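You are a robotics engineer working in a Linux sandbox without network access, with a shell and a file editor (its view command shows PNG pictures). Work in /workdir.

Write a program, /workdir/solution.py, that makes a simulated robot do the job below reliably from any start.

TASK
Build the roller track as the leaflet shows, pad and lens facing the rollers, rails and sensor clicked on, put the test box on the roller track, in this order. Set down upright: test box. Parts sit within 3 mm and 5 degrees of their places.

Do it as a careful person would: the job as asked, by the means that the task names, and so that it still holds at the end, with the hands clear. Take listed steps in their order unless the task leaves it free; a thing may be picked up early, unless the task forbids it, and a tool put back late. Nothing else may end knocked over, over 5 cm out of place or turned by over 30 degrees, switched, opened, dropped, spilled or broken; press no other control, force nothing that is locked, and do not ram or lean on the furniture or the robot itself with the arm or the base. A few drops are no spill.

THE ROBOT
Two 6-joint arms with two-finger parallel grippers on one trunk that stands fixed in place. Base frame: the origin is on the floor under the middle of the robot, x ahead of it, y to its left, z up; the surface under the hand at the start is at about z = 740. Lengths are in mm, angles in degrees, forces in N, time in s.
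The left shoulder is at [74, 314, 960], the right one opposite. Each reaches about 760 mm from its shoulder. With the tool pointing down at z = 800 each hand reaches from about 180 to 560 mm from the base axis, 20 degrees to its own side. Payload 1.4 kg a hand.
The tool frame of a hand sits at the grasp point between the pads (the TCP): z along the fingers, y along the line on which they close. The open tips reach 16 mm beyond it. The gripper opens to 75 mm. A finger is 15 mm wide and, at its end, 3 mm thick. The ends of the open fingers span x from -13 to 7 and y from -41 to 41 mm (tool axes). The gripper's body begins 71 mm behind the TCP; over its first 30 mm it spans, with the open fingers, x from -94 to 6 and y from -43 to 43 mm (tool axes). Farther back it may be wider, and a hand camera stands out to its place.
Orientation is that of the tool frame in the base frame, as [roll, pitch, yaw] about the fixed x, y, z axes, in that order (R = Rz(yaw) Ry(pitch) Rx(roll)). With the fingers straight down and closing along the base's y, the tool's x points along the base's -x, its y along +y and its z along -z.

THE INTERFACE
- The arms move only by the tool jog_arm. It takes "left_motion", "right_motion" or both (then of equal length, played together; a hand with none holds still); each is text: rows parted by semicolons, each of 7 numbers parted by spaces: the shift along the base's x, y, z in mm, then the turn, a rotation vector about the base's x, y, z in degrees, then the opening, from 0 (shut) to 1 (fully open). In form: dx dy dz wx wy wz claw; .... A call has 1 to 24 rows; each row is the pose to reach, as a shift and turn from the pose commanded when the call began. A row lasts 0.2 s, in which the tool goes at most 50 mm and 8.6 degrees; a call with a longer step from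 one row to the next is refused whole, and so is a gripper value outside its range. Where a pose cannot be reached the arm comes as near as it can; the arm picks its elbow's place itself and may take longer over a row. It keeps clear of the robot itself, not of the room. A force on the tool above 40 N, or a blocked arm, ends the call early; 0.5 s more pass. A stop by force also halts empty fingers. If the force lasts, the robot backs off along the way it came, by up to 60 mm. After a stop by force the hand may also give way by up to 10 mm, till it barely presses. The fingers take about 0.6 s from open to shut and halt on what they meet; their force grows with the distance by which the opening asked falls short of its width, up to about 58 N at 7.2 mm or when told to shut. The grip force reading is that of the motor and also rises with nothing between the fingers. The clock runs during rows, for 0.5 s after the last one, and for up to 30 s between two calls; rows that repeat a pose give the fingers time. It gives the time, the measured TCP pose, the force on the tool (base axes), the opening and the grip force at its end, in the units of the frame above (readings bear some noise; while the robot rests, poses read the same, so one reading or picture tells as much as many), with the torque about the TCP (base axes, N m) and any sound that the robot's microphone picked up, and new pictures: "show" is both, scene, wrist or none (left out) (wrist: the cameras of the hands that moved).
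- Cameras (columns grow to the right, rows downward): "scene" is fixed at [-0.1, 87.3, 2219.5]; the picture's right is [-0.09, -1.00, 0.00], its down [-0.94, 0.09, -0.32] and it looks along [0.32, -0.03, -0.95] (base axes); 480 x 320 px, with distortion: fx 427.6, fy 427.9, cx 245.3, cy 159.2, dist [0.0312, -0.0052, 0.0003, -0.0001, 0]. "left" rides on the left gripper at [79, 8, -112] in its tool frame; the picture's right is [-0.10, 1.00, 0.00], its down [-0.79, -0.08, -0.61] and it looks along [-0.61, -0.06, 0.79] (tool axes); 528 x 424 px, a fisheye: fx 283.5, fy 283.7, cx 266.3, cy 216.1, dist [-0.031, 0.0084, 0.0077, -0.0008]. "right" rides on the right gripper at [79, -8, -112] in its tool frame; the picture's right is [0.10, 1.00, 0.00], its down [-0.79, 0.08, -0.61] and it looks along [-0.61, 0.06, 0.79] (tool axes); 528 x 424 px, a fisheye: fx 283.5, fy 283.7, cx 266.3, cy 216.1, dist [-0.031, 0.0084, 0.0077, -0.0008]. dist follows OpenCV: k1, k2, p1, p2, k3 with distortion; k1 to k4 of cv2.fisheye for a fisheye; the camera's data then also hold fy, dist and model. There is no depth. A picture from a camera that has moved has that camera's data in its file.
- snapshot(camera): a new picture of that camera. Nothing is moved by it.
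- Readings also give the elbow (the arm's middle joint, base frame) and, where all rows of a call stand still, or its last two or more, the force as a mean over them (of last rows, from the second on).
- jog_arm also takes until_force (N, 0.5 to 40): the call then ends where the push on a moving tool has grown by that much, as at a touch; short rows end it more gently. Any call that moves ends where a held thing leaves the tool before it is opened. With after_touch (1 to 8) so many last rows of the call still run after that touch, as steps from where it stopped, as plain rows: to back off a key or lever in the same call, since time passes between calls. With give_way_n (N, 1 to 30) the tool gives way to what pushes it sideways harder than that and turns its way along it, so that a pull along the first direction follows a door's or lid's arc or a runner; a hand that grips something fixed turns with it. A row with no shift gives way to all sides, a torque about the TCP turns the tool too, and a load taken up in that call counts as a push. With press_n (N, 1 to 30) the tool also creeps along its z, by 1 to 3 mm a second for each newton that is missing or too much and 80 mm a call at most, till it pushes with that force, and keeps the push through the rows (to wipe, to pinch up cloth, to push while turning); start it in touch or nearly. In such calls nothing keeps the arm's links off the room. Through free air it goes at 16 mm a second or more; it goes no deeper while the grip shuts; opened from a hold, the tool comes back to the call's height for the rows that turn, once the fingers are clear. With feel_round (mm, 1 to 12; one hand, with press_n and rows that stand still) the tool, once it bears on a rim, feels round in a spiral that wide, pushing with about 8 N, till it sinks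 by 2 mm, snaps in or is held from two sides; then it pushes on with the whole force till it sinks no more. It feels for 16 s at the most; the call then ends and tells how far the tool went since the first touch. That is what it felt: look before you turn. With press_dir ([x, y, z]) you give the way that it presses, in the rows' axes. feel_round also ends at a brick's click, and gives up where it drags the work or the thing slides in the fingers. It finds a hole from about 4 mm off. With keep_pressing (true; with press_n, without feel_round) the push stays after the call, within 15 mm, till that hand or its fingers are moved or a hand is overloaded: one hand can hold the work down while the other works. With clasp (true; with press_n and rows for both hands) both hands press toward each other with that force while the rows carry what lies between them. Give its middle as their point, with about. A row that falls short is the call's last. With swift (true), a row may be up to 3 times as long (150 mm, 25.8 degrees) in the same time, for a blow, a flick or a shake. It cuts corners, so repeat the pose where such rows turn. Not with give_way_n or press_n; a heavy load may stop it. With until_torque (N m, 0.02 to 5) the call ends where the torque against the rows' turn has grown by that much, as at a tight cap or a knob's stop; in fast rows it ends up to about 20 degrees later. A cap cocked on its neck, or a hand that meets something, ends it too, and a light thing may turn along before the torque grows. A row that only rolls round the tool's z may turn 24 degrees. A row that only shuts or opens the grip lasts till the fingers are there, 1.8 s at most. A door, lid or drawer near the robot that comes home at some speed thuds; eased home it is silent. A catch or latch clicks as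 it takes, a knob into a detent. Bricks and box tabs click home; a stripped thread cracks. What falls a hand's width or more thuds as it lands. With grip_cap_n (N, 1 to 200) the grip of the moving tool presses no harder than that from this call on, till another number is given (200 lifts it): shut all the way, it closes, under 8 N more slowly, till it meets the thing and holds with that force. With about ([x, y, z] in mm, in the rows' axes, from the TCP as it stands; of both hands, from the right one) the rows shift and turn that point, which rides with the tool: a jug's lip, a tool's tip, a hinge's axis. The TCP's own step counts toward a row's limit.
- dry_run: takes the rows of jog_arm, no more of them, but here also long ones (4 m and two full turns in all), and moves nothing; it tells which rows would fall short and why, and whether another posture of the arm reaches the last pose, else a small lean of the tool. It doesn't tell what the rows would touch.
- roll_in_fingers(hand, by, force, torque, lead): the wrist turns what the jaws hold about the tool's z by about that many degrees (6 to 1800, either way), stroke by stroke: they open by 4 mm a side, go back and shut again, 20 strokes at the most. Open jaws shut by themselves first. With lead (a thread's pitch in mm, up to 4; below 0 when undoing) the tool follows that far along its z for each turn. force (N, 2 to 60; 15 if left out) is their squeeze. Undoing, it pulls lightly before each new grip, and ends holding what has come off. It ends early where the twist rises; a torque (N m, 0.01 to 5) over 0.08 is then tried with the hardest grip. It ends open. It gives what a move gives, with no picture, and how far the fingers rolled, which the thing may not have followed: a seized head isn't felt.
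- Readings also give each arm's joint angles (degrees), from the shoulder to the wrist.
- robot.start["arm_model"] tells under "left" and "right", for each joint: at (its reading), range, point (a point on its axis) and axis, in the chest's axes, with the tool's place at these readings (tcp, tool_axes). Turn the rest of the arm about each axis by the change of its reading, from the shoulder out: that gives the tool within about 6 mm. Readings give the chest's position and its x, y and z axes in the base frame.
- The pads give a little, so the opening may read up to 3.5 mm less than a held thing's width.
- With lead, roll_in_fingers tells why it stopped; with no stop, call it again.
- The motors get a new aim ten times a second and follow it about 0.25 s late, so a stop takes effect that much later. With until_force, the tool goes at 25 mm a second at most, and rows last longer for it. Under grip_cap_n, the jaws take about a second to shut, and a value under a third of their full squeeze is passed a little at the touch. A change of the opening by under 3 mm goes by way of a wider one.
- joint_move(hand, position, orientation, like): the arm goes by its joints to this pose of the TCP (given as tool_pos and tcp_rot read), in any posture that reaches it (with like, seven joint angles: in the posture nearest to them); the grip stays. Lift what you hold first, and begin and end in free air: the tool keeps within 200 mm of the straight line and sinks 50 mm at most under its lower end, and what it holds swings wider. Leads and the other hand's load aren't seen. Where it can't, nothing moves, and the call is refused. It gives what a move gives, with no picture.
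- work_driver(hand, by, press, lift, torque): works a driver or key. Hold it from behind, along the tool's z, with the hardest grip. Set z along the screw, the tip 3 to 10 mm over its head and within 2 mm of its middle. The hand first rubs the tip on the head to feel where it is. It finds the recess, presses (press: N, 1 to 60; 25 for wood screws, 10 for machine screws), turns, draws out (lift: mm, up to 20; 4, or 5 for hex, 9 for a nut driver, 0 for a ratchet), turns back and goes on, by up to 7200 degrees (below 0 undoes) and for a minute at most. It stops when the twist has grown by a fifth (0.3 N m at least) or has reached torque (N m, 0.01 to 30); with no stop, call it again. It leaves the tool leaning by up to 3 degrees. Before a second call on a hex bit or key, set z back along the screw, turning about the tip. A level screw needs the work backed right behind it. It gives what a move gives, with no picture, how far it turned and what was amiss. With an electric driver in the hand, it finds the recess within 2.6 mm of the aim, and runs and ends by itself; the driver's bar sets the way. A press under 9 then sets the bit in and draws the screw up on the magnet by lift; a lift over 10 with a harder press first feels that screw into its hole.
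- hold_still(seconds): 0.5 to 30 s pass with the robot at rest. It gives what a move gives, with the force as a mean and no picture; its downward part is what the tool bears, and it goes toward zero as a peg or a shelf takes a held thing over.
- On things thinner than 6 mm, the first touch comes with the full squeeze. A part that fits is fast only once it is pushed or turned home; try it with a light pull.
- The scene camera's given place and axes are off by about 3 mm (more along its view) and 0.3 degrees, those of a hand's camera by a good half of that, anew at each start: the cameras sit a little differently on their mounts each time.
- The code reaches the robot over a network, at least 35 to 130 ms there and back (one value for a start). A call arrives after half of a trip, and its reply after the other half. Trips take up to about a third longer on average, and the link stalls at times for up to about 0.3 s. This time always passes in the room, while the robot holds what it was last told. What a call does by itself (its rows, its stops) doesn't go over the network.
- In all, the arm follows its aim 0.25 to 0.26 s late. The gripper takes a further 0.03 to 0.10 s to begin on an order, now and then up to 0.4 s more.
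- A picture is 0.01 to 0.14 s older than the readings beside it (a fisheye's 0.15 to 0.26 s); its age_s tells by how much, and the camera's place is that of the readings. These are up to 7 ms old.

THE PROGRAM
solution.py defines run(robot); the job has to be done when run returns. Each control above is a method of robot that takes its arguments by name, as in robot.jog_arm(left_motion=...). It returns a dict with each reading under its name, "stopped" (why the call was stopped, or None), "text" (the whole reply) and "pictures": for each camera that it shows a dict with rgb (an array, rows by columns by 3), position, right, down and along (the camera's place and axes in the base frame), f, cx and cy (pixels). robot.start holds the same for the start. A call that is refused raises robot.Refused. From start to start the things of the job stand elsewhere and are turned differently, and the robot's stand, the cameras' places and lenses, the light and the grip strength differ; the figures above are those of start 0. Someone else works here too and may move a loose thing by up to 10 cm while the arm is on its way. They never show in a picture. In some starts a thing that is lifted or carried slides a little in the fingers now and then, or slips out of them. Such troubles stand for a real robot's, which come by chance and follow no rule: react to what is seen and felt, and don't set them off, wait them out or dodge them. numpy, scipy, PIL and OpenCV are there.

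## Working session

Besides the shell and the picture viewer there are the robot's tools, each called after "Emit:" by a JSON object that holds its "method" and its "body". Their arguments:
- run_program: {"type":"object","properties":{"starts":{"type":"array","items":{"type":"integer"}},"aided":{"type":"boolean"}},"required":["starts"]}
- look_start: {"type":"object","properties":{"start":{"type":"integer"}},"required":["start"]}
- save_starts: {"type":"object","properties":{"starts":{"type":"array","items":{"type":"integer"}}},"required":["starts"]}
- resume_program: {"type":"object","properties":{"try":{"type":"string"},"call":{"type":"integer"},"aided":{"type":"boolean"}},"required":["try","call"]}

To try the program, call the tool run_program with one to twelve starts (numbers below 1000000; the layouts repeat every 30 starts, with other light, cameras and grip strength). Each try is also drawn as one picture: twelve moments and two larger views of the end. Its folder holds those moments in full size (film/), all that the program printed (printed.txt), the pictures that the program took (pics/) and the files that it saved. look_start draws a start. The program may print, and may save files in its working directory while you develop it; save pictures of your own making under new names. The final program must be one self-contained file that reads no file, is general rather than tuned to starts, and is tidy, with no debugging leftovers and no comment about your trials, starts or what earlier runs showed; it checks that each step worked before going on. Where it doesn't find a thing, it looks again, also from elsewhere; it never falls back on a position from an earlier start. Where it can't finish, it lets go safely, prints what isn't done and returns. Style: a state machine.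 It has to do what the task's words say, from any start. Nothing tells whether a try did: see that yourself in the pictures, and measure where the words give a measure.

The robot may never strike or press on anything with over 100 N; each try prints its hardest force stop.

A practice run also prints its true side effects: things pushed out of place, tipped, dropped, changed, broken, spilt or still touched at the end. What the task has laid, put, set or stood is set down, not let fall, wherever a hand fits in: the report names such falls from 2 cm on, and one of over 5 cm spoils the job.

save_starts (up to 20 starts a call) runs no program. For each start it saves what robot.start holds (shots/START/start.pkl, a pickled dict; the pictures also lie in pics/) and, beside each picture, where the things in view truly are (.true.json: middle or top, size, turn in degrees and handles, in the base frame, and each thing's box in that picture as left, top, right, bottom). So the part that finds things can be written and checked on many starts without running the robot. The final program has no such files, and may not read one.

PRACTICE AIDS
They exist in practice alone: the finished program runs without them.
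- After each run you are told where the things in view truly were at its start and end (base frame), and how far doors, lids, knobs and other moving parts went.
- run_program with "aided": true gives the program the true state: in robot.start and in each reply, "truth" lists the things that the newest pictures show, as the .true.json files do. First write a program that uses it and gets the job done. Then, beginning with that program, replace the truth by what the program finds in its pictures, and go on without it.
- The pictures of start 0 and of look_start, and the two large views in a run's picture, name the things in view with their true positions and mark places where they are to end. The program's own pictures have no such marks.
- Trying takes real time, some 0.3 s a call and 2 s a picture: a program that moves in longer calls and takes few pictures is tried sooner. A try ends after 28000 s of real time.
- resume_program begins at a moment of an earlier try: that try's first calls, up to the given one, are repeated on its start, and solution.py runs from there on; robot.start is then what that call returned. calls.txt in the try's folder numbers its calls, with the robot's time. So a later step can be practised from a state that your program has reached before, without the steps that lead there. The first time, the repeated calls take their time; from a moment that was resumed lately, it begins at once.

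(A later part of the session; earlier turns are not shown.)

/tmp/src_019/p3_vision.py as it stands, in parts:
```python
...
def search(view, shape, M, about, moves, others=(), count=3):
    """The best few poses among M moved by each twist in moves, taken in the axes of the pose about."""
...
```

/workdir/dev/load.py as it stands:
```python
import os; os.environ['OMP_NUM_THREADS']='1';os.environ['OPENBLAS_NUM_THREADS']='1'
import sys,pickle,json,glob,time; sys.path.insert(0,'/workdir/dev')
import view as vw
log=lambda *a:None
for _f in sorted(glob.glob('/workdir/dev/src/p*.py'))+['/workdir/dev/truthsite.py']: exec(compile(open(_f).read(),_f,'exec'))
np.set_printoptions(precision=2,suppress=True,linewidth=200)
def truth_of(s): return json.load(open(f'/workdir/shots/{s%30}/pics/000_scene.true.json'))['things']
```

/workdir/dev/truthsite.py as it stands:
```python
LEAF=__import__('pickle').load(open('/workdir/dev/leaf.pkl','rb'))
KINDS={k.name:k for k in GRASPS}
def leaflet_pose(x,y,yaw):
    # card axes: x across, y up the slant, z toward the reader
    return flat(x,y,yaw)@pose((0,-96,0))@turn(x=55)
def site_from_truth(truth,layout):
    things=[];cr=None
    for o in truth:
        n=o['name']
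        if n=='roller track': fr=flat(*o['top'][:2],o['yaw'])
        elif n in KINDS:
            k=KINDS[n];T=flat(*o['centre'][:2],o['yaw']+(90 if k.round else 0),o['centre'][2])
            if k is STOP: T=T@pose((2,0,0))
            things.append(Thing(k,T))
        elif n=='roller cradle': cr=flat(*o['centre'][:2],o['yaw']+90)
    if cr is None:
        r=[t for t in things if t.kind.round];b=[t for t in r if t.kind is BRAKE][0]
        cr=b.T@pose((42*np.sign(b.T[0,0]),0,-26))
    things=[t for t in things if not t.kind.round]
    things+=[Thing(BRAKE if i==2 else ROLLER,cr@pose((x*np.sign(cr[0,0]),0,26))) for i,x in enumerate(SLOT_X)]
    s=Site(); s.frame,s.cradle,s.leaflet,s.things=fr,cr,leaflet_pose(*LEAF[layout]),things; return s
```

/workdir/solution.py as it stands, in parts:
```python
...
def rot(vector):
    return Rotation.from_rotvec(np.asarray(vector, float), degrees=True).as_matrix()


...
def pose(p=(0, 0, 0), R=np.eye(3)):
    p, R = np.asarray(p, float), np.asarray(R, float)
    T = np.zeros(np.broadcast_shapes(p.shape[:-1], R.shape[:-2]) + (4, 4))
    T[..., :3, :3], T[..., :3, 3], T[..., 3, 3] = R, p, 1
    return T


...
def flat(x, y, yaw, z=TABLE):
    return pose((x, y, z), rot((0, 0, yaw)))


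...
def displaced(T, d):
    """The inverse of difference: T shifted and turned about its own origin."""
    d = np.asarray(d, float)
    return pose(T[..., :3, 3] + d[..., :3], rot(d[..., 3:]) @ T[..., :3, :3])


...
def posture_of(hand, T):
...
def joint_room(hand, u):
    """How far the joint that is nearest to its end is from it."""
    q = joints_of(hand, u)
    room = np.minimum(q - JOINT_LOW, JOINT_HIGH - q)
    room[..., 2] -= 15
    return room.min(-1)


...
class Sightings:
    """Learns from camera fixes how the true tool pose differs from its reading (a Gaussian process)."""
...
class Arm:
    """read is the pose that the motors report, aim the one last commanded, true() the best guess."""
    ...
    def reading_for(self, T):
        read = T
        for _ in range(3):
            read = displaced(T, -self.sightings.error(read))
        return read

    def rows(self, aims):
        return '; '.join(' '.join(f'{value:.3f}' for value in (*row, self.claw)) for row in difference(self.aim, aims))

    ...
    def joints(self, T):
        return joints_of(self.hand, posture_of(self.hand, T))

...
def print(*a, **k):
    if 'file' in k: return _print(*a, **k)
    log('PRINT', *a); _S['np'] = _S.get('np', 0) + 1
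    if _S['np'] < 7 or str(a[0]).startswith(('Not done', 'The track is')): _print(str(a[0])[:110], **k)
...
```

```bash
cd /workdir/dev; ls /workdir; ls /workdir/runs | tail -20; cat hooks.py topple.py thand.py tplan.py; cat /workdir/runs/020_start89/log.txt | tail -60
```

```text
__pycache__
dev
pics
runs
shots
solution.py
start0
018_start56
018_start59
019_start57
019_start58
019_start62
019_start63
019_start64
019_start68
019_start70
019_start76
019_start79
019_start82
019_start84
019_start89
020_start30044
020_start30070
020_start30098
020_start30134
020_start30199
020_start89


# ======================= development hooks (not in the final program) =======================
import pickle, time, traceback, os, json
np.set_printoptions(precision=1, suppress=True, linewidth=220)
_LOG = open('log.txt', 'w') if os.path.basename(os.path.dirname(os.getcwd())) == 'runs' else open(os.devnull, 'w')
_S = dict(clock=0, call=0, pics=[], fits=[], t0=time.time(), sight=[], truth=None)
def log(*a):
    print('%5.0f %4.0fs c%d p%d' % (_S['clock'], time.time() - _S['t0'], _S['call'], len(_S['pics']) - 1), *a, file=_LOG, flush=True)
_print = print
def print(*a, **k):
    if 'file' in k: return _print(*a, **k)
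    log('PRINT', *a); _S['np'] = _S.get('np', 0) + 1
    if _S['np'] < 7 or str(a[0]).startswith(('Not done', 'The track is')): _print(str(a[0])[:110], **k)
class _Spy:
    def __init__(s, r): s._r = r; s.start = r.start; s.Refused = r.Refused
    def __getattr__(s, n):
        f = getattr(s._r, n)
        def g(**k):
            r = f(**k); _S['call'] += 1; _S['clock'] = r.get('clock', _S['clock'])
            if 'truth' in r:
                _S['truth'] = r['truth']
            if n == 'snapshot': _S['pics'].append(dict(cam=k['camera'], pic=r['pictures'][k['camera']], fits=[], truth=r.get('truth'), step=_S.get('state')))
            extra = [l for l in r['text'].split('\n') if not l.startswith(('left', 'right', 'chest', 'clock', 'stops so', 'stopped in')) and n == 'jog_arm' or l.startswith('heard')]
            _S['last'] = r
            if extra or r.get('stopped'): log('REPLY', r.get('stopped'), extra)
            return r
        return g
def _state():
    j = _S['job']; s = j.site; m = j.move
    return dict(frame=s.frame, cradle=s.cradle, leaflet=s.leaflet, things=[(t.kind.name, t.T, t.seat) for t in s.things], held=j.held, target=m and s.things.index(m.thing) if m and m.thing in s.things else None, place=m and m.place)
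_init = Job.__init__
def _init2(self, robot): _S['job'] = self; _init(self, robot)
Job.__init__ = _init2
_look = Arm.look
def _look2(self):
    v = _look(self); _S['pics'][-1].update(free=np.packbits(v.free), grey=v.grey, T=v.T, read=self.read, aim=self.aim, opening=self.opening, mount=self.mount, state=_state()); return v
Arm.look = _look2
_anchor = Arm.anchor
def _anchor2(self, view, T):
    _S['pics'][-1].update(T0=view.T, T=T); _anchor(self, view, T)
Arm.anchor = _anchor2
_best = best_fit
def best_fit(view, shape, starts, expected, about, spread, others=(), **k):
    f = _best(view, shape, starts, expected, about, spread, others, **k)
    d = untwist(inv(about) @ f.M @ inv(expected) @ about)
    if _S['pics']:
        P, uv, n = visible_edges(view, shape, f.M, others)
        w = soft_match(*edges_near(view, uv, n, 3), .7)[1] if len(P) else np.zeros(0)
        _S['pics'][-1]['fits'].append(dict(uv=uv.astype('f4'), w=w.astype('f4'), M=f.M, expected=expected))
    log('      fit n%d %.2f of %d' % (len(shape.points), f.share, f.count), d)
    return f
for _n in [n for n in 'offer reach_over take_over survey choose inspect approach grasp bring align find_pins click_home find_post let_go push_home set_down release recover finish verify press_home review put_by give_up look_again judge'.split() if hasattr(Job, n)]:
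    def _w(f):
        def g(self):
            m = self.move; _S['state'] = f.__name__
            log('STATE', f.__name__, *((m.thing.kind.name, m.hand, 'seat' if m.seat is not None else 'via', m.thing.T[:3, 3], m.place[:3, 3], 'tool', (m.thing.T@m.pick)[:3, 2], (m.place@m.grasp)[:3, 2], 'grasp', m.grasp[:3, 3], m.grasp[:3, 2]) if f.__name__ == 'approach' else ()))
            return f(self)
        g.__name__ = f.__name__
        return g
    setattr(Job, _n, _w(getattr(Job, _n)))
_run = run
def run(robot):
    cv2.setNumThreads(1); _S['start'] = int(os.getcwd().split('start')[-1].split('_')[0]); _S['truth'] = robot.start.get('truth')
    try: _run(_Spy(robot))
    except Exception: log('CRASH', traceback.format_exc()); _print('CRASH')
    log('END')
    pickle.dump(_S['pics'], open('pics.pkl', 'wb'))


# practice scenario: knock one part over, then let the program stand it up again
_plan, _open = Job.plan, Arm.set_opening
def _code(): return (_S['start'] // 30) % 10 if _S['start'] >= 30000 else 0
def _plan2(self, kind, seats, loose):
    if not _code(): return _plan(self, kind, seats, loose)
    k = [RAIL, STOP, SENSOR, BOX][(_code() - 1) % 4]
    if 'topple' not in _S:
        _S['topple'] = True
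        t = max((t for t in loose if t.kind is k), key=lambda t: self.site.obstacles(t).distances(t.T[None, :3, 3], 0, slice(1, None)).min())
        ob = self.site.obstacles(without=t)
        return cheapest([(0, [Move(t, s, s, None)]) for s in [Stance(self.site, h, t, t.T, ob) for h in SIDE]])[0]
    if any(not upright(t.T) for t in loose if t.kind is k): return _plan(self, kind, seats, loose)
    _print('SCENARIO OVER', self.troubles)
Job.plan = _plan2
def _open2(self, opening, **k):
    if opening or _S.get('topple') is not True: return _open(self, opening, **k)
    _S['topple'] = False; j = _S['job']; t = j.move.thing; T = self.true()
    tip = carry(T, (0, 0, 16))[2]; T = raised(T, TABLE + 2 * t.kind.half[2] - (5 if t.kind is RAIL else 9) - tip)
    self.move(T, 8); way = T[:3, 1] * (1, 1, 0) * (1 if _code() < 5 else -1)
    far = 10 + {RAIL: 17, STOP: 30, SENSOR: 24, BOX: 48}[t.kind]
    self.move(pose(way * far) @ T, 10); self.move(raised(pose(way * far) @ T, 50), 20)
    j.held = inv(j.move.grasp); raise Trouble('toppled')
Arm.set_opening = _open2
from load import *
def view_of(p):
    v=View(p['pic'],p.get('grey',np.array([160,160,160.]))); v.T=p['T']; v.free=np.unpackbits(p['free'])[:v.free.size].reshape(v.free.shape); return v
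def site_of(s):
    site=Site(); site.frame,site.cradle,site.leaflet=s['frame'],s['cradle'],s['leaflet']; site.things=[Thing(KINDS[n],T,seat) for n,T,seat in s['things']]; return site
if __name__=='__main__':
  name=sys.argv[1]
  for r in sys.argv[2:]:
    n,st=r.split('_'); P=pickle.load(open(f'/workdir/runs/{n}_start{st}/pics.pkl','rb')); first=None
    fr=[o for o in truth_of(int(st)) if o['name']=='roller track'][0]; F=flat(*fr['top'][:2],-90)
    for i,p in enumerate(P):
        s=p.get('state')
        if not s or s['held'] is None: first=None; continue
        if name not in s['things'][s['target']][0] or 'T0' not in p: continue
        k=KINDS[s['things'][s['target']][0]]; site=site_of(s); th=site.things[s['target']]
        if first is None: first=s['held']; held={}; cnt=0; print(r,i,'grasp z',inv(first)[:3,2],'y',inv(first)[:3,1])
        cnt+=1
        if cnt>4: continue
        v=view_of(p); about=inv(p['mount']); tool=F@inv(s['frame'])@p['T']@about
        c=[np.array(o['centre']) for o in p['truth'] if o['name']==k.name]
        if not c: continue
        c=min(c,key=lambda c:norm(c-(tool@first)[:3,3]))
        others=[(site.model(site.frame,th)[0],inv(v.T)@site.frame)]
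        err=lambda H:((tool@H)[:3,3]-c)@F[:3,:3]
        out=[err(first)]
        for j,sp in enumerate([(1,1,1,.5,.8,.5),(5,1.5,5,.5,5,.5)]):
            f=refine(v,k.shape,about@held.get(j,first),about@first,about,sp,others); held[j]=p['mount']@f.M
            out+=['|',err(held[j]),'%.1f %.2f'%(untwist(held[j]@inv(first))[4],f.share)]
        np.set_printoptions(precision=1,sign=' '); print('  ',i,*out)
import load
from load import *
if os.environ.get('V'): load.log=print
for s in map(int,sys.argv[1:]) if sys.argv[1:] else range(30):
    site=site_from_truth(truth_of(s),s); out=[];t0=time.time()
    for n in range(30):
        kind,seats=site.open_step()
        if kind is None: break
        way=[t for t in site.things if t.seat is None and t.kind is not kind and (site.in_the_way(t) or kind is RAIL and len(seats)==2 and gets_hemmed_in(site,t))]
        if way: m,c=plan_move(site,way[:1],[x for k,x in leaflet_steps() if k is way[0].kind][0][0],True)
        else:
            seat=max(seats,key=lambda x:norm((site.frame@x)[:2,3]-site.cradle[:2,3])) if kind.round else seats[0]
            m,c=plan_move(site,[t for t in site.things if t.kind is kind and t.seat is None],seat)
        if m is None:
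            out.append('FAIL:'+kind.name); t=[t for t in site.things if t.kind is kind and t.seat is None][0]; t.seat=seat;t.T=site.frame@seat; continue
        le=lambda T:'%d%s'%(round(np.degrees(np.arccos(min(1,-T[2,2])))),'t%d'%round(np.degrees(np.arcsin(abs(T[2,1])))) if abs(T[2,1])>.05 else '')
        if c>14 or not m.thing.kind.round: out.append('%s%s%s%d(%s/%s)'%(m.thing.kind.name.split()[-1][:3] if m.thing.kind is not BRAKE else 'brk',m.hand[0].upper(),'' if m.seat is not None else '>',c,le(m.thing.T@m.pick),le(m.place@m.grasp)))
        m.thing.seat=m.seat; m.thing.T=site.frame@m.seat if m.seat is not None else m.rest
        if m.thing.kind.round: m.thing.T=flat(*m.thing.T[:2,3],np.degrees(np.arctan2(-m.thing.T[0,1],m.thing.T[1,1])),m.thing.T[2,3])
    print(s,n,'%.0fs'%(time.time()-t0),' '.join(out),flush=True)
  319  501s c191 p46       colour blue 1.0 132
  319  501s c191 p46 STATE judge
  319  501s c191 p46 seated [ 0.  -0.3  0.   0.   0.   0. ]
  319  501s c191 p46 STATE choose
  319  502s c191 p46 STATE approach guide rail left seat [240.5 108.3 753. ] [465.5 102.  811. ] tool [-0.1 -0.2 -1. ] [-0.  -0.1 -1. ] grasp [30.  0.  8.] [-0.1  0.  -1. ]
  328  512s c195 p47       fit n4048 0.74 of 1111 [-0.9 -0.6 -0.8  0.  -0.   0.3]
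  328  512s c195 p47    colour 0.63 [  7. -24.] 0
  328  513s c195 p47       fit n696 0.85 of 458 [ 1.1 -1.3 -1.5 -0.3  0.3 -0.3]
  328  514s c195 p47       fit n696 0.81 of 469 [-4.8 16.  -4.3  0.6  0.3 -0.5]
  328  514s c195 p47       colour blue 1.0 559
  328  514s c195 p47 STATE grasp
  334  521s c199 p48       fit n4048 0.75 of 725 [-0.4 -1.8 -1.2 -0.5  0.4 -0.1]
  334  522s c199 p48       fit n696 0.85 of 436 [ 0.2 -0.3 -1.6 -0.5  0.3 -0.1]
  334  522s c199 p48       colour blue 1.0 546
  334  522s c199 p48    hover [ 0.2  3.1 -1.2 -0.2 -0.3 -0. ]
  337  524s c200 p48    down [ 0.3  0.5 -0.5  0.   0.  -0. ]
  340  528s c202 p48 STATE bring
  343  534s c205 p49       fit n696 0.86 of 163 [-0.4 -0.   0.2  0.3  0.1 -0.3]
  343  534s c205 p49       fit n696 0.86 of 165 [-0.3 -0.1  0.8  0.2  0.5 -0.3]
  343  534s c205 p49       colour blue 1.0 308
  343  537s c205 p49       fit n4048 0.73 of 1206 [ 3.1  1.6 -1.5 -0.5  0.4  0.1]
  343  537s c205 p49    feet [-2.   2.5 46.8] [-2.   4.  46.8] turn [1.5 0.  0.4]
  343  537s c205 p49 STATE align
  348  545s c208 p50       fit n696 0.86 of 162 [-0.4 -0.1  0.7  0.3 -0.1 -0.3]
  348  545s c208 p50       fit n696 0.86 of 165 [-0.4 -0.2  1.6  0.3  0.3 -0.2]
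  348  545s c208 p50       colour blue 1.0 309
  348  545s c208 p50       fit n4048 0.70 of 1002 [ 0.   0.2 -0.2 -0.2  0.  -0.1]
  348  545s c208 p50    feet [-0.   2.8 17. ] [-0.   1.8 16.7] turn [ 0.7  0.1 -0.3]
  352  552s c211 p51       fit n696 0.86 of 163 [-0.4 -0.   0.3  0.2  0.  -0.2]
  352  553s c211 p51       fit n696 0.86 of 164 [-0.3 -0.1  0.9  0.2  0.5 -0.2]
  352  553s c211 p51       colour blue 1.0 308
  352  553s c211 p51       fit n4048 0.72 of 1008 [-1.  -0.6  0.   0.1 -0.1  0.2]
  352  553s c211 p51    feet [ 1.   0.7 16.4] [ 1.   0.8 17.5] turn [ 0.2 -0.3  0. ]
  352  553s c211 p51 STATE find_pins
  359  564s c214 p52       fit n696 0.86 of 163 [-0.4  0.   0.2  0.2 -0.  -0.1]
  359  564s c214 p52       fit n696 0.86 of 162 [-0.4 -0.   0.6  0.2  0.1 -0.1]
  359  564s c214 p52       colour blue 1.0 301
  359  565s c214 p52       fit n4048 0.71 of 865 [-0.8 -0.9 -0.1  0.1  0.   0.1]
  359  565s c214 p52    feet [-0.1  0.9  2.2] [-0.1  0.6  1.2] turn [ 0.7  0.2 -0.1]
  359  565s c214 p52 STATE click_home
  363  570s c215 p52 REPLY None ['heard: snap']
  363  570s c215 p52 STATE release
  366  574s c218 p52 STATE verify
  367  579s c220 p53       fit n4048 0.72 of 1267 [-0.1  1.1  0.6 -0.1 -0.   0.1]
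  367  579s c220 p53       fit n696 0.86 of 460 [-0.5  0.1 -1.5  0.4  0.4 -0. ]
  367  579s c220 p53       colour blue 1.0 467
  367  579s c220 p53 STATE judge
  367  579s c220 p53 seated [-0.5  0.1 -1.5  0.4  0.4 -0. ]
  367  579s c220 p53 STATE choose
  367  593s c220 p53 STATE approach guide rail left seat [171.5 119.3 753. ] [331.5 102.6 811. ] tool [-0.5  0.  -0.8] [ 0.  0. -1.] grasp [45.  0.  8.] [ 0.  0. -1.]
  388  610s c224 p54    colour 0.55 [-5. -2.] 0
  388  611s c224 p54       fit n696 0.71 of 504 [-3.5 -0.1  0.7  0.1  0.6  0. ]
  388  611s c224 p54       fit n696 0.71 of 505 [1.5 1.9 0.7 0.1 0.6 0. ]
  388  611s c224 p54       colour blue 1.0 618
  388  611s c224 p54 STATE grasp
  388  612s c225 p54 STATE choose
  388  628s c225 p54 PRINT There is no way to place the guide rail.
  388  628s c225 p54 STATE finish
  412  642s c227 p54 PRINT Not done: guide rail, end stop, photo sensor, test box
  412  642s c227 p54 END
```

```bash
cd /workdir/dev; cat load.py; grep -n -E '^ *22[0-9]' /workdir/runs/020_start89/calls.txt | cut -c1-300; ls /workdir/runs/020_start89; python3 pp.py 020_89:54
```

```text
import os; os.environ['OMP_NUM_THREADS']='1';os.environ['OPENBLAS_NUM_THREADS']='1'
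import sys,pickle,json,glob,time; sys.path.insert(0,'/workdir/dev')
import view as vw
log=lambda *a:None
for _f in sorted(glob.glob('/workdir/dev/src/p*.py'))+['/workdir/dev/truthsite.py']: exec(compile(open(_f).read(),_f,'exec'))
np.set_printoptions(precision=2,suppress=True,linewidth=200)
def truth_of(s): return json.load(open(f'/workdir/shots/{s%30}/pics/000_scene.true.json'))['things']
220:220 367.5 s snapshot
221:221 386.4 s jog_arm
222:222 387.5 s hold_still
223:223 388.5 s hold_still
224:224 388.6 s snapshot
225:225 390.4 s dry_run
226:226 411.0 s jog_arm
227:227 411.8 s jog_arm
calls.txt
film
film.png
log.txt
pics
pics.pkl
printed.txt
solution.py
```

View /tmp/a.png

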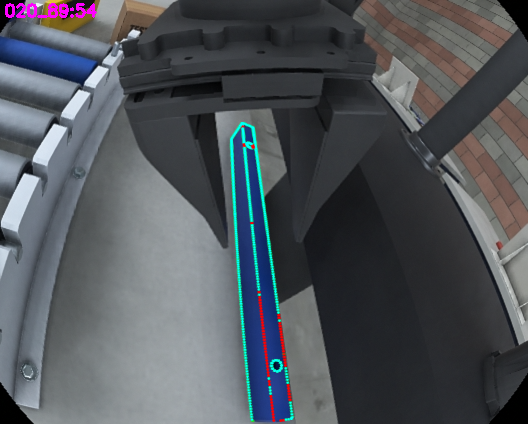

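```bash
cd /workdir/dev; cat truthsite.py; python3 - <<'E'
from load import *
for s in range(30):
    t=truth_of(s)
    print(s,[ (o['name'][:5],np.round(o['centre'][:2]).tolist(),round(o.get('yaw',o.get('turn',0)))) for o in t if 'centre' in o and o['centre'][0]<260 and o['name'] in('guide rail','end stop','photo sensor','test box')])
print(truth_of(29)[0].keys())
E
cat > dbg1.py <<'E'


def run(robot):
    cv2.setNumThreads(1)
    arm = Arm(robot, 'left', Sightings('left'))
    print(arm.read)
    rail = flat(176, 118, -90, 753)
    import itertools
    out = open('dry.txt', 'w')
    for x in (172, 179, 186):
      for gx in (-90, 0, 45, 105):
        for flip in (0, 180):
          for tilt in (11, 22, 33, 44):
            for lean in (-30, 0, 30):
              rail = flat(x, 118, -90, 753)
              y = np.array([0, 1., 0]) * (1 if flip else -1); z = rot((0, lean, 0)) @ (0, 0, -1)
              G = rail @ pose((gx, 0, 8), np.c_[np.cross(y, z), y, z])
              T = displaced(G, (0, 0, tilt / 6, 0, tilt, 0))
              if joint_room('left', posture_of('left', T)) < 0: continue
              r = robot.dry_run(left_motion=arm.rows(arm.reading_for(T)[None]))['text']
              print(x, gx, flip, tilt, lean, np.round(arm.joints(T)), r.replace('\n', ' | ')[:300], file=out, flush=True)
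E
cat src/p*.py > ../solution.py; echo 'log=lambda *a:None' >> ../solution.py; cat dbg1.py >> ../solution.py
```

```text
LEAF=__import__('pickle').load(open('/workdir/dev/leaf.pkl','rb'))
KINDS={k.name:k for k in GRASPS}
def leaflet_pose(x,y,yaw):
    # card axes: x across, y up the slant, z toward the reader
    return flat(x,y,yaw)@pose((0,-96,0))@turn(x=55)
def site_from_truth(truth,layout):
    things=[];cr=None
    for o in truth:
        n=o['name']
        if n=='roller track': fr=flat(*o['top'][:2],o['yaw'])
        elif n in KINDS:
            k=KINDS[n];T=flat(*o['centre'][:2],o['yaw']+(90 if k.round else 0),o['centre'][2])
            if k is STOP: T=T@pose((2,0,0))
            things.append(Thing(k,T))
        elif n=='roller cradle': cr=flat(*o['centre'][:2],o['yaw']+90)
    if cr is None:
        r=[t for t in things if t.kind.round];b=[t for t in r if t.kind is BRAKE][0]
        cr=b.T@pose((42*np.sign(b.T[0,0]),0,-26))
    things=[t for t in things if not t.kind.round]
    things+=[Thing(BRAKE if i==2 else ROLLER,cr@pose((x*np.sign(cr[0,0]),0,26))) for i,x in enumerate(SLOT_X)]
    s=Site(); s.frame,s.cradle,s.leaflet,s.things=fr,cr,leaflet_pose(*LEAF[layout]),things; return s
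0 []
1 [('guide', [213.0, -123.0], -90)]
2 []
3 [('guide', [248.0, -70.0], 73)]
4 [('guide', [210.0, -167.0], -92), ('guide', [255.0, -74.0], 92)]
5 [('guide', [256.0, -146.0], 96)]
6 []
7 []
8 [('guide', [242.0, -46.0], 87)]
9 [('guide', [196.0, -10.0], -89)]
10 []
11 []
12 []
13 []
14 [('guide', [248.0, 99.0], -91)]
15 []
16 []
17 []
18 [('guide', [240.0, 8.0], -96)]
19 []
20 [('guide', [227.0, 69.0], 92)]
21 []
22 [('guide', [250.0, -143.0], -87)]
23 [('photo', [253.0, -336.0], -66)]
24 [('photo', [205.0, -204.0], -105)]
25 []
26 [('test ', [245.0, -376.0], -91)]
27 []
28 []
29 [('guide', [179.0, 125.0], -91), ('guide', [248.0, 113.0], -75), ('photo', [209.0, -151.0], 66)]
dict_keys(['name', 'centre', 'size', 'yaw', 'tilt', 'foot_top_z', 'box'])
```

Emit:
{"method": "resume_program", "body": {"try": "020_start89", "call": 224, "aided": true}}

```text
start 89: the program ran to its end; ended at 402 s after 174 calls; force stops 0; side effects: none; picture: runs/021_start89/film.png
truly, at the start (base frame, mm): track roller middle [289.0, 465.0, 766.0], turned 167.0 degrees; track roller middle [330.0, 456.0, 766.0], turned 167.0 degrees; track roller middle [412.0, 438.0, 766.0], turned 167.0 degrees; track roller middle [453.0, 429.0, 766.0], turned 167.0 degrees; track roller middle [494.0, 419.0, 766.0], turned 167.0 degrees; brake roller middle [371.0, 447.0, 766.0], turned 167.0 degrees; track roller middle [535.0, 410.0, 766.0], turned 167.0 degrees; end stop middle [452.0, -152.0, 771.0], turned -4.0 degrees; guide rail middle [179.0, 125.0, 753.0], turned -91.0 degrees; guide rail middle [248.0, 113.0, 753.0], turned -75.0 degrees; photo sensor middle [209.0, -151.0, 765.0], turned 66.0 degrees; test box middle [314.0, -155.0, 775.0], turned 23.0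 degrees; roller track top [405.0, 109.0, 796.0], turned -90.0 degrees; roller cradle middle [411.0, 438.0, 754.0], turned -103.0 degrees
truly, at the end (base frame, mm): track roller middle [406.0, -17.0, 784.0], turned 90.0 degrees; track roller middle [404.0, 67.0, 784.0], turned 90.0 degrees; track roller middle [404.0, 109.0, 784.0], turned 90.0 degrees; track roller middle [405.0, 151.0, 784.0], turned 90.0 degrees; track roller middle [404.0, 193.0, 784.0], turned 90.0 degrees; brake roller middle [404.0, 25.0, 784.0], turned 90.0 degrees; track roller middle [403.0, 235.0, 784.0], turned 90.0 degrees; end stop middle [452.0, -152.0, 771.0], turned -4.0 degrees; guide rail middle [179.0, 125.0, 753.0], turned -91.0 degrees; guide rail middle [472.0, 109.0, 811.0], turned -90.0 degrees; photo sensor middle [209.0, -151.0, 765.0], turned 66.0 degrees; test box middle [314.0, -155.0, 775.0], turned 23.0 degrees; roller track top [405.0, 109.0, 796.0], turned -90.0 degrees; roller cradle middle [412.0, 437.0, 754.0], turned -103.0 degrees
[[ 7.31628035e-02  8.71507836e-01 -4.84893076e-01  2.19700000e+02]
 [ 9.96287812e-01 -8.59817015e-02 -4.21230448e-03  1.60800000e+02]
 [-4.53629881e-02 -4.82784878e-01 -8.74563297e-01  8.22900000e+02]
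 [ 0.00000000e+00  0.00000000e+00  0.00000000e+00  1.00000000e+00]]
```

```bash
cd /workdir/runs/021_start89; cut -c1-260 dry.txt | head -5; python3 - <<'E'
import re
for l in open('dry.txt'):
    a=l.split(' ',5); 
    q=l[l.index('['):l.index(']')+1]
    m=re.search(r'short by [^;|]*',l)
    if a[0] in('172','179'): print(*a[:5],q, (l[l.index(']')+1:][:130].strip() if 'short' in l else 'OK'))
E
```

```text
172 -90 0 22 -30 [-11.  29. 154.  24.  64.  79.] left hand would fall short: row 1 (row 1: the arm would meet the robot's body; short by 64.0 mm and 134.0 degrees; no clear posture reaches the last pose from here; it does with the tool turned by [-2.0, 13.0, -
172 -90 0 22 0 [ 15.  16. 151.  34.  84. 104.] left hand would fall short: row 1 (row 1: joint 6 at its end (1 is at the shoulder); short by 53.0 mm and 117.0 degrees; no clear posture reaches the last pose from here; it does with the tool turned by [-10.0, 11
172 -90 0 33 -30 [ -9.  36. 146.  35.  65.  81.] left hand would fall short: row 1 (row 1: the arm would meet the robot's body; short by 62.0 mm and 128.0 degrees; no clear posture reaches the last pose from here; it does with the tool turned by [-4.0, 13.0, -
172 -90 0 33 0 [ 13.  27. 141.  44.  83. 101.] left hand would fall short: row 1 (row 1: joint 6 at its end (1 is at the shoulder); short by 55.0 mm and 120.0 degrees; another posture of the arm reaches the last pose)
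172 -90 0 44 -30 [ -8.  43. 139.  45.  66.  83.] left hand would fall short: row 1 (row 1: the arm would meet the robot's body; short by 59.0 mm and 122.0 degrees; no clear posture reaches the last pose from here; it does with the tool turned by [-11.0, 9.0, 3
172 -90 0 22 -30 [-11.  29. 154.  24.  64.  79.] left hand would fall short: row 1 (row 1: the arm would meet the robot's body; short by 64.0 mm and 134.0 degrees; no clear postu
172 -90 0 22 0 [ 15.  16. 151.  34.  84. 104.] left hand would fall short: row 1 (row 1: joint 6 at its end (1 is at the shoulder); short by 53.0 mm and 117.0 degrees; no clear
172 -90 0 33 -30 [ -9.  36. 146.  35.  65.  81.] left hand would fall short: row 1 (row 1: the arm would meet the robot's body; short by 62.0 mm and 128.0 degrees; no clear postu
172 -90 0 33 0 [ 13.  27. 141.  44.  83. 101.] left hand would fall short: row 1 (row 1: joint 6 at its end (1 is at the shoulder); short by 55.0 mm and 120.0 degrees; another
172 -90 0 44 -30 [ -8.  43. 139.  45.  66.  83.] left hand would fall short: row 1 (row 1: the arm would meet the robot's body; short by 59.0 mm and 122.0 degrees; no clear postu
172 -90 0 44 0 [ 12.  37. 132.  54.  82.  99.] left hand would fall short: row 1 (row 1: joint 6 at its end (1 is at the shoulder); short by 56.0 mm and 122.0 degrees; another
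172 -90 0 44 30 [ 31.  43. 122.  67.  97. 112.] left hand would fall short: row 1 (row 1: joint 6 at its end (1 is at the shoulder); short by 57.0 mm and 129.0 degrees; another
172 -90 180 11 0 [ 43.  13. 150.  25.  82. -47.] left hand would fall short: row 1 (row 1: the arm would meet the robot's body; short by 25.0 mm and 6.0 degrees; no clear posture
172 -90 180 11 30 [ 58.  37. 130.  44.  97. -33.] left hand would fall short: row 1 (row 1: the arm would meet the robot's body; short by 38.0 mm and 16.0 degrees; no clear postur
172 -90 180 22 -30 [ 15.  14. 153.  26.  55. -73.] left hand would fall short: row 1 (row 1: the arm would meet the robot's body; short by 9.0 mm and 3.0 degrees; no clear posture
172 -90 180 22 0 [ 38.  21. 142.  35.  77. -54.] left hand would fall short: row 1 (row 1: the arm would meet the robot's body; short by 9.0 mm and 1.0 degrees; no clear posture
172 -90 180 22 30 [ 54.  41. 125.  51.  92. -42.] left hand would fall short: row 1 (row 1: the arm would meet the robot's body; short by 35.0 mm and 13.0 degrees; no clear postur
172 -90 180 33 -30 [ 13.  25. 143.  37.  54. -76.] OK
172 -90 180 33 0 [ 34.  30. 133.  45.  72. -61.] OK
172 -90 180 33 30 [ 50.  46. 120.  58.  88. -50.] left hand would fall short: row 1 (row 1: the arm would meet the robot's body; short by 29.0 mm and 10.0 degrees; no clear postur
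172 -90 180 44 -30 [ 12.  35. 134.  49.  52. -79.] OK
172 -90 180 44 0 [ 31.  39. 125.  56.  69. -67.] OK
172 -90 180 44 30 [ 47.  52. 113.  66.  84. -58.] left hand would fall short: row 1 (row 1: the arm would meet the robot's body; short by 23.0 mm and 9.0 degrees; no clear posture
172 0 0 22 -30 [ 21.  25. 158.   6.  54. 114.] left hand would fall short: row 1 (row 1: the arm would meet the robot's body; short by 61.0 mm and 134.0 degrees; no clear postu
172 0 0 33 -30 [ 19.  32. 149.  20.  51. 110.] left hand would fall short: row 1 (row 1: the arm would meet the robot's body; short by 59.0 mm and 128.0 degrees; no clear postu
172 0 0 44 -30 [ 17.  40. 140.  34.  49. 106.] left hand would fall short: row 1 (row 1: the arm would meet the robot's body; short by 57.0 mm and 122.0 degrees; no clear postu
172 0 0 44 0 [ 31.  39. 124.  56.  69. 114.] left hand would fall short: row 1 (row 1: joint 6 at its end (1 is at the shoulder); short by 54.0 mm and 118.0 degrees; another
172 0 180 11 -30 [ 44.   9. 157.  -1.  62. -40.] left hand would fall short: row 1 (row 1: the arm would meet the robot's body; short by 24.0 mm and 10.0 degrees; no clear postur
172 0 180 11 0 [ 58.  23. 134.  29.  81. -33.] left hand would fall short: row 1 (row 1: the arm would meet the robot's body; short by 31.0 mm and 7.0 degrees; no clear posture
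172 0 180 11 30 [ 66.  47. 108.  57.  93. -26.] left hand would fall short: row 1 (row 1: the arm would meet the robot's body; short by 44.0 mm and 17.0 degrees; no clear postur
172 0 180 22 -30 [ 38.  16. 148.  11.  54. -45.] left hand would fall short: row 1 (row 1: the arm would meet the robot's body; short by 11.0 mm and 4.0 degrees; no clear posture
172 0 180 22 0 [ 52.  29. 127.  38.  73. -40.] left hand would fall short: row 1 (row 1: the arm would meet the robot's body; short by 14.0 mm and 2.0 degrees; no clear posture
172 0 180 22 30 [ 63.  50. 103.  63.  87. -35.] left hand would fall short: row 1 (row 1: the arm would meet the robot's body; short by 40.0 mm and 13.0 degrees; no clear postur
172 0 180 33 -30 [ 34.  25. 139.  24.  47. -50.] OK
172 0 180 33 0 [ 48.  37. 119.  48.  66. -47.] OK
172 0 180 33 30 [ 60.  55.  98.  70.  81. -43.] left hand would fall short: row 1 (row 1: the arm would meet the robot's body; short by 33.0 mm and 11.0 degrees; no clear postur
172 0 180 44 -30 [ 31.  35. 130.  38.  42. -57.] OK
172 0 180 44 0 [ 45.  45. 111.  59.  61. -54.] OK
172 0 180 44 30 [ 57.  60.  91.  78.  77. -52.] left hand would fall short: row 1 (row 1: the arm would meet the robot's body; short by 27.0 mm and 10.0 degrees; no clear postur
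172 45 180 11 -30 [ 52.  14. 150.  -3.  64. -31.] left hand would fall short: row 1 (row 1: the arm would meet the robot's body; short by 35.0 mm and 11.0 degrees; no clear postur
172 45 180 11 0 [ 62.  29. 124.  32.  80. -28.] left hand would fall short: row 1 (row 1: the arm would meet the robot's body; short by 44.0 mm and 8.0 degrees; no clear posture
172 45 180 11 30 [ 69.  53.  95.  64.  92. -24.] left hand would fall short: row 1 (row 1: the arm would meet the robot's body; short by 60.0 mm and 17.0 degrees; no clear postur
172 45 180 22 -30 [ 46.  20. 143.   7.  55. -35.] left hand would fall short: row 1 (row 1: the arm would meet the robot's body; short by 17.0 mm and 5.0 degrees; no clear posture
172 45 180 22 0 [ 57.  34. 117.  41.  72. -35.] left hand would fall short: row 1 (row 1: the arm would meet the robot's body; short by 19.0 mm and 1.0 degrees; no clear posture
172 45 180 22 30 [ 66.  56.  90.  70.  85. -32.] left hand would fall short: row 1 (row 1: the arm would meet the robot's body; short by 55.0 mm and 13.0 degrees; no clear postur
172 45 180 33 -30 [ 42.  27. 135.  19.  47. -39.] OK
172 45 180 33 0 [ 53.  41. 110.  51.  64. -42.] OK
172 45 180 33 30 [ 63.  61.  84.  78.  79. -40.] left hand would fall short: row 1 (row 1: the arm would meet the robot's body; short by 47.0 mm and 11.0 degrees; no clear postur
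172 45 180 44 -30 [ 39.  36. 126.  32.  40. -46.] OK
172 45 180 44 0 [ 50.  49. 101.  62.  58. -49.] OK
172 45 180 44 30 [ 61.  67.  77.  86.  74. -49.] left hand would fall short: row 1 (row 1: the arm would meet the robot's body; short by 37.0 mm and 10.0 degrees; no clear postur
172 105 180 11 -30 [ 59.  21. 139.  -3.  67. -23.] left hand would fall short: row 1 (row 1: the arm would meet the robot's body; short by 54.0 mm and 11.0 degrees; no clear postur
172 105 180 11 0 [ 67.  37. 109.  38.  80. -24.] left hand would fall short: row 1 (row 1: the arm would meet the robot's body; short by 63.0 mm and 7.0 degrees; no clear posture
172 105 180 11 30 [ 72.  63.  73.  76.  90. -21.] left hand would fall short: row 1 (row 1: the arm would meet the robot's body; short by 86.0 mm and 17.0 degrees; no clear postur
172 105 180 22 -30 [ 54.  26. 133.   6.  56. -25.] left hand would fall short: row 1 (row 1: the arm would meet the robot's body; short by 27.0 mm and 5.0 degrees; no clear posture
172 105 180 22 0 [ 62.  42. 102.  46.  71. -30.] left hand would fall short: row 1 (row 1: the arm would meet the robot's body; short by 29.0 mm and 2.0 degrees; no clear posture
172 105 180 22 30 [ 69.  67.  67.  82.  83. -29.] left hand would fall short: row 1 (row 1: the arm would meet the robot's body; short by 79.0 mm and 13.0 degrees; no clear postur
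172 105 180 33 -30 [ 50.  32. 126.  16.  47. -28.] left hand would fall short: row 1 (row 1: the arm would meet the robot's body; short by 9.0 mm and 2.0 degrees; no clear posture
172 105 180 33 0 [ 59.  48.  95.  56.  62. -36.] left hand would fall short: row 1 (row 1: the arm would meet the robot's body; short by 12.0 mm and 0.0 degrees; no clear posture
172 105 180 44 -30 [ 47.  39. 118.  27.  39. -33.] OK
172 105 180 44 0 [ 55.  56.  86.  67.  55. -44.] OK
179 -90 0 11 0 [ 18.   7. 159.  25.  87. 107.] left hand would fall short: row 1 (row 1: joint 6 at its end (1 is at the shoulder); short by 49.0 mm and 113.0 degrees; no clear
179 -90 0 22 -30 [-10.  29. 153.  25.  64.  80.] left hand would fall short: row 1 (row 1: the arm would meet the robot's body; short by 61.0 mm and 132.0 degrees; no clear postu
179 -90 0 22 0 [ 15.  17. 149.  35.  84. 104.] left hand would fall short: row 1 (row 1: joint 6 at its end (1 is at the shoulder); short by 51.0 mm and 117.0 degrees; another
179 -90 0 33 -30 [ -9.  36. 145.  36.  65.  82.] left hand would fall short: row 1 (row 1: the arm would meet the robot's body; short by 58.0 mm and 125.0 degrees; no clear postu
179 -90 0 33 0 [ 13.  28. 140.  45.  83. 101.] left hand would fall short: row 1 (row 1: joint 6 at its end (1 is at the shoulder); short by 53.0 mm and 120.0 degrees; another
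179 -90 0 33 30 [ 33.  35. 128.  60.  99. 118.] left hand would fall short: row 1 (row 1: joint 6 at its end (1 is at the shoulder); short by 54.0 mm and 124.0 degrees; another
179 -90 0 44 -30 [ -8.  43. 137.  47.  66.  84.] left hand would fall short: row 1 (row 1: the arm would meet the robot's body; short by 56.0 mm and 119.0 degrees; no clear postu
179 -90 0 44 0 [ 12.  38. 131.  55.  82.  98.] left hand would fall short: row 1 (row 1: joint 6 at its end (1 is at the shoulder); short by 54.0 mm and 123.0 degrees; another
179 -90 0 44 30 [ 30.  43. 120.  68.  97. 111.] left hand would fall short: row 1 (row 1: joint 6 at its end (1 is at the shoulder); short by 55.0 mm and 129.0 degrees; another
179 -90 180 11 0 [ 42.  14. 149.  25.  83. -48.] left hand would fall short: row 1 (row 1: the arm would meet the robot's body; short by 16.0 mm and 4.0 degrees; no clear posture
179 -90 180 11 30 [ 56.  37. 130.  44.  98. -34.] left hand would fall short: row 1 (row 1: the arm would meet the robot's body; short by 32.0 mm and 14.0 degrees; no clear postur
179 -90 180 22 -30 [ 15.  15. 151.  27.  56. -74.] OK
179 -90 180 22 0 [ 37.  22. 141.  35.  77. -55.] OK
179 -90 180 22 30 [ 52.  41. 124.  51.  93. -43.] left hand would fall short: row 1 (row 1: the arm would meet the robot's body; short by 27.0 mm and 11.0 degrees; no clear postur
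179 -90 180 33 -30 [ 13.  26. 142.  39.  54. -77.] OK
179 -90 180 33 0 [ 33.  31. 132.  46.  73. -61.] OK
179 -90 180 33 30 [ 49.  46. 118.  59.  88. -51.] left hand would fall short: row 1 (row 1: the arm would meet the robot's body; short by 21.0 mm and 8.0 degrees; no clear posture
179 -90 180 44 -30 [ 11.  36. 132.  50.  53. -80.] OK
179 -90 180 44 0 [ 30.  40. 123.  57.  70. -67.] OK
179 -90 180 44 30 [ 46.  52. 112.  67.  85. -59.] left hand would fall short: row 1 (row 1: the arm would meet the robot's body; short by 15.0 mm and 6.0 degrees; no clear posture
179 0 0 22 -30 [ 20.  26. 156.   8.  54. 113.] left hand would fall short: row 1 (row 1: the arm would meet the robot's body; short by 58.0 mm and 132.0 degrees; no clear postu
179 0 0 33 -30 [ 18.  33. 147.  22.  52. 109.] left hand would fall short: row 1 (row 1: the arm would meet the robot's body; short by 56.0 mm and 126.0 degrees; no clear postu
179 0 0 44 -30 [ 17.  40. 139.  36.  49. 106.] left hand would fall short: row 1 (row 1: the arm would meet the robot's body; short by 54.0 mm and 119.0 degrees; no clear postu
179 0 0 44 0 [ 30.  40. 123.  57.  69. 113.] left hand would fall short: row 1 (row 1: joint 6 at its end (1 is at the shoulder); short by 52.0 mm and 118.0 degrees; another
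179 0 180 11 -30 [ 42.  10. 155.   0.  61. -41.] left hand would fall short: row 1 (row 1: the arm would meet the robot's body; short by 16.0 mm and 7.0 degrees; no clear posture
179 0 180 11 0 [ 56.  24. 133.  29.  81. -34.] left hand would fall short: row 1 (row 1: the arm would meet the robot's body; short by 22.0 mm and 5.0 degrees; no clear posture
179 0 180 11 30 [ 65.  47. 107.  57.  94. -27.] left hand would fall short: row 1 (row 1: the arm would meet the robot's body; short by 36.0 mm and 14.0 degrees; no clear postur
179 0 180 22 -30 [ 37.  17. 147.  13.  54. -46.] OK
179 0 180 22 0 [ 51.  30. 126.  39.  73. -41.] OK
179 0 180 22 30 [ 61.  51. 102.  64.  87. -35.] left hand would fall short: row 1 (row 1: the arm would meet the robot's body; short by 31.0 mm and 11.0 degrees; no clear postur
179 0 180 33 -30 [ 33.  26. 138.  26.  47. -51.] OK
179 0 180 33 0 [ 47.  37. 118.  49.  66. -48.] OK
179 0 180 33 30 [ 59.  55.  96.  71.  82. -44.] left hand would fall short: row 1 (row 1: the arm would meet the robot's body; short by 25.0 mm and 8.0 degrees; no clear posture
179 0 180 44 -30 [ 30.  36. 128.  39.  43. -58.] OK
179 0 180 44 0 [ 44.  46. 109.  60.  61. -55.] OK
179 0 180 44 30 [ 56.  61.  90.  79.  77. -52.] left hand would fall short: row 1 (row 1: the arm would meet the robot's body; short by 17.0 mm and 6.0 degrees; no clear posture
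179 45 180 11 -30 [ 50.  15. 149.  -2.  64. -32.] left hand would fall short: row 1 (row 1: the arm would meet the robot's body; short by 24.0 mm and 8.0 degrees; no clear posture
179 45 180 11 0 [ 61.  30. 123.  33.  80. -30.] left hand would fall short: row 1 (row 1: the arm would meet the robot's body; short by 32.0 mm and 5.0 degrees; no clear posture
179 45 180 11 30 [ 68.  53.  94.  65.  92. -25.] left hand would fall short: row 1 (row 1: the arm would meet the robot's body; short by 51.0 mm and 15.0 degrees; no clear postur
179 45 180 22 -30 [ 45.  21. 142.   9.  54. -36.] left hand would fall short: row 1 (row 1: the arm would meet the robot's body; short by 4.0 mm and 1.0 degrees; no clear posture
179 45 180 22 0 [ 56.  35. 116.  42.  72. -36.] OK
179 45 180 22 30 [ 65.  57.  89.  71.  85. -33.] left hand would fall short: row 1 (row 1: the arm would meet the robot's body; short by 45.0 mm and 11.0 degrees; no clear postur
179 45 180 33 -30 [ 41.  28. 133.  21.  47. -41.] OK
179 45 180 33 0 [ 52.  42. 108.  52.  64. -43.] OK
179 45 180 33 30 [ 62.  61.  83.  78.  80. -41.] left hand would fall short: row 1 (row 1: the arm would meet the robot's body; short by 36.0 mm and 8.0 degrees; no clear posture
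179 45 180 44 -30 [ 38.  37. 124.  34.  40. -47.] OK
179 45 180 44 0 [ 49.  50. 100.  63.  58. -50.] OK
179 45 180 44 30 [ 60.  67.  75.  87.  75. -50.] left hand would fall short: row 1 (row 1: the arm would meet the robot's body; short by 25.0 mm and 7.0 degrees; no clear posture
179 105 180 11 -30 [ 58.  22. 138.  -2.  66. -24.] left hand would fall short: row 1 (row 1: the arm would meet the robot's body; short by 40.0 mm and 8.0 degrees; no clear posture
179 105 180 11 0 [ 66.  38. 108.  39.  80. -25.] left hand would fall short: row 1 (row 1: the arm would meet the robot's body; short by 45.0 mm and 5.0 degrees; no clear posture
179 105 180 11 30 [ 71.  64.  72.  76.  90. -22.] left hand would fall short: row 1 (row 1: the arm would meet the robot's body; short by 73.0 mm and 15.0 degrees; no clear postur
179 105 180 22 -30 [ 53.  27. 132.   7.  56. -26.] left hand would fall short: row 1 (row 1: the arm would meet the robot's body; short by 9.0 mm and 2.0 degrees; no clear posture
179 105 180 22 0 [ 61.  43. 101.  47.  71. -31.] left hand would fall short: row 1 (row 1: the arm would meet the robot's body; short by 4.0 mm and 0.0 degrees; no clear posture
179 105 180 22 30 [ 68.  67.  66.  83.  83. -30.] left hand would fall short: row 1 (row 1: the arm would meet the robot's body; short by 66.0 mm and 11.0 degrees; no clear postur
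179 105 180 33 -30 [ 49.  33. 124.  17.  47. -30.] OK
179 105 180 33 0 [ 58.  49.  93.  57.  63. -37.] OK
179 105 180 44 -30 [ 46.  40. 116.  29.  39. -34.] OK
179 105 180 44 0 [ 55.  57.  84.  68.  55. -45.] OK
```

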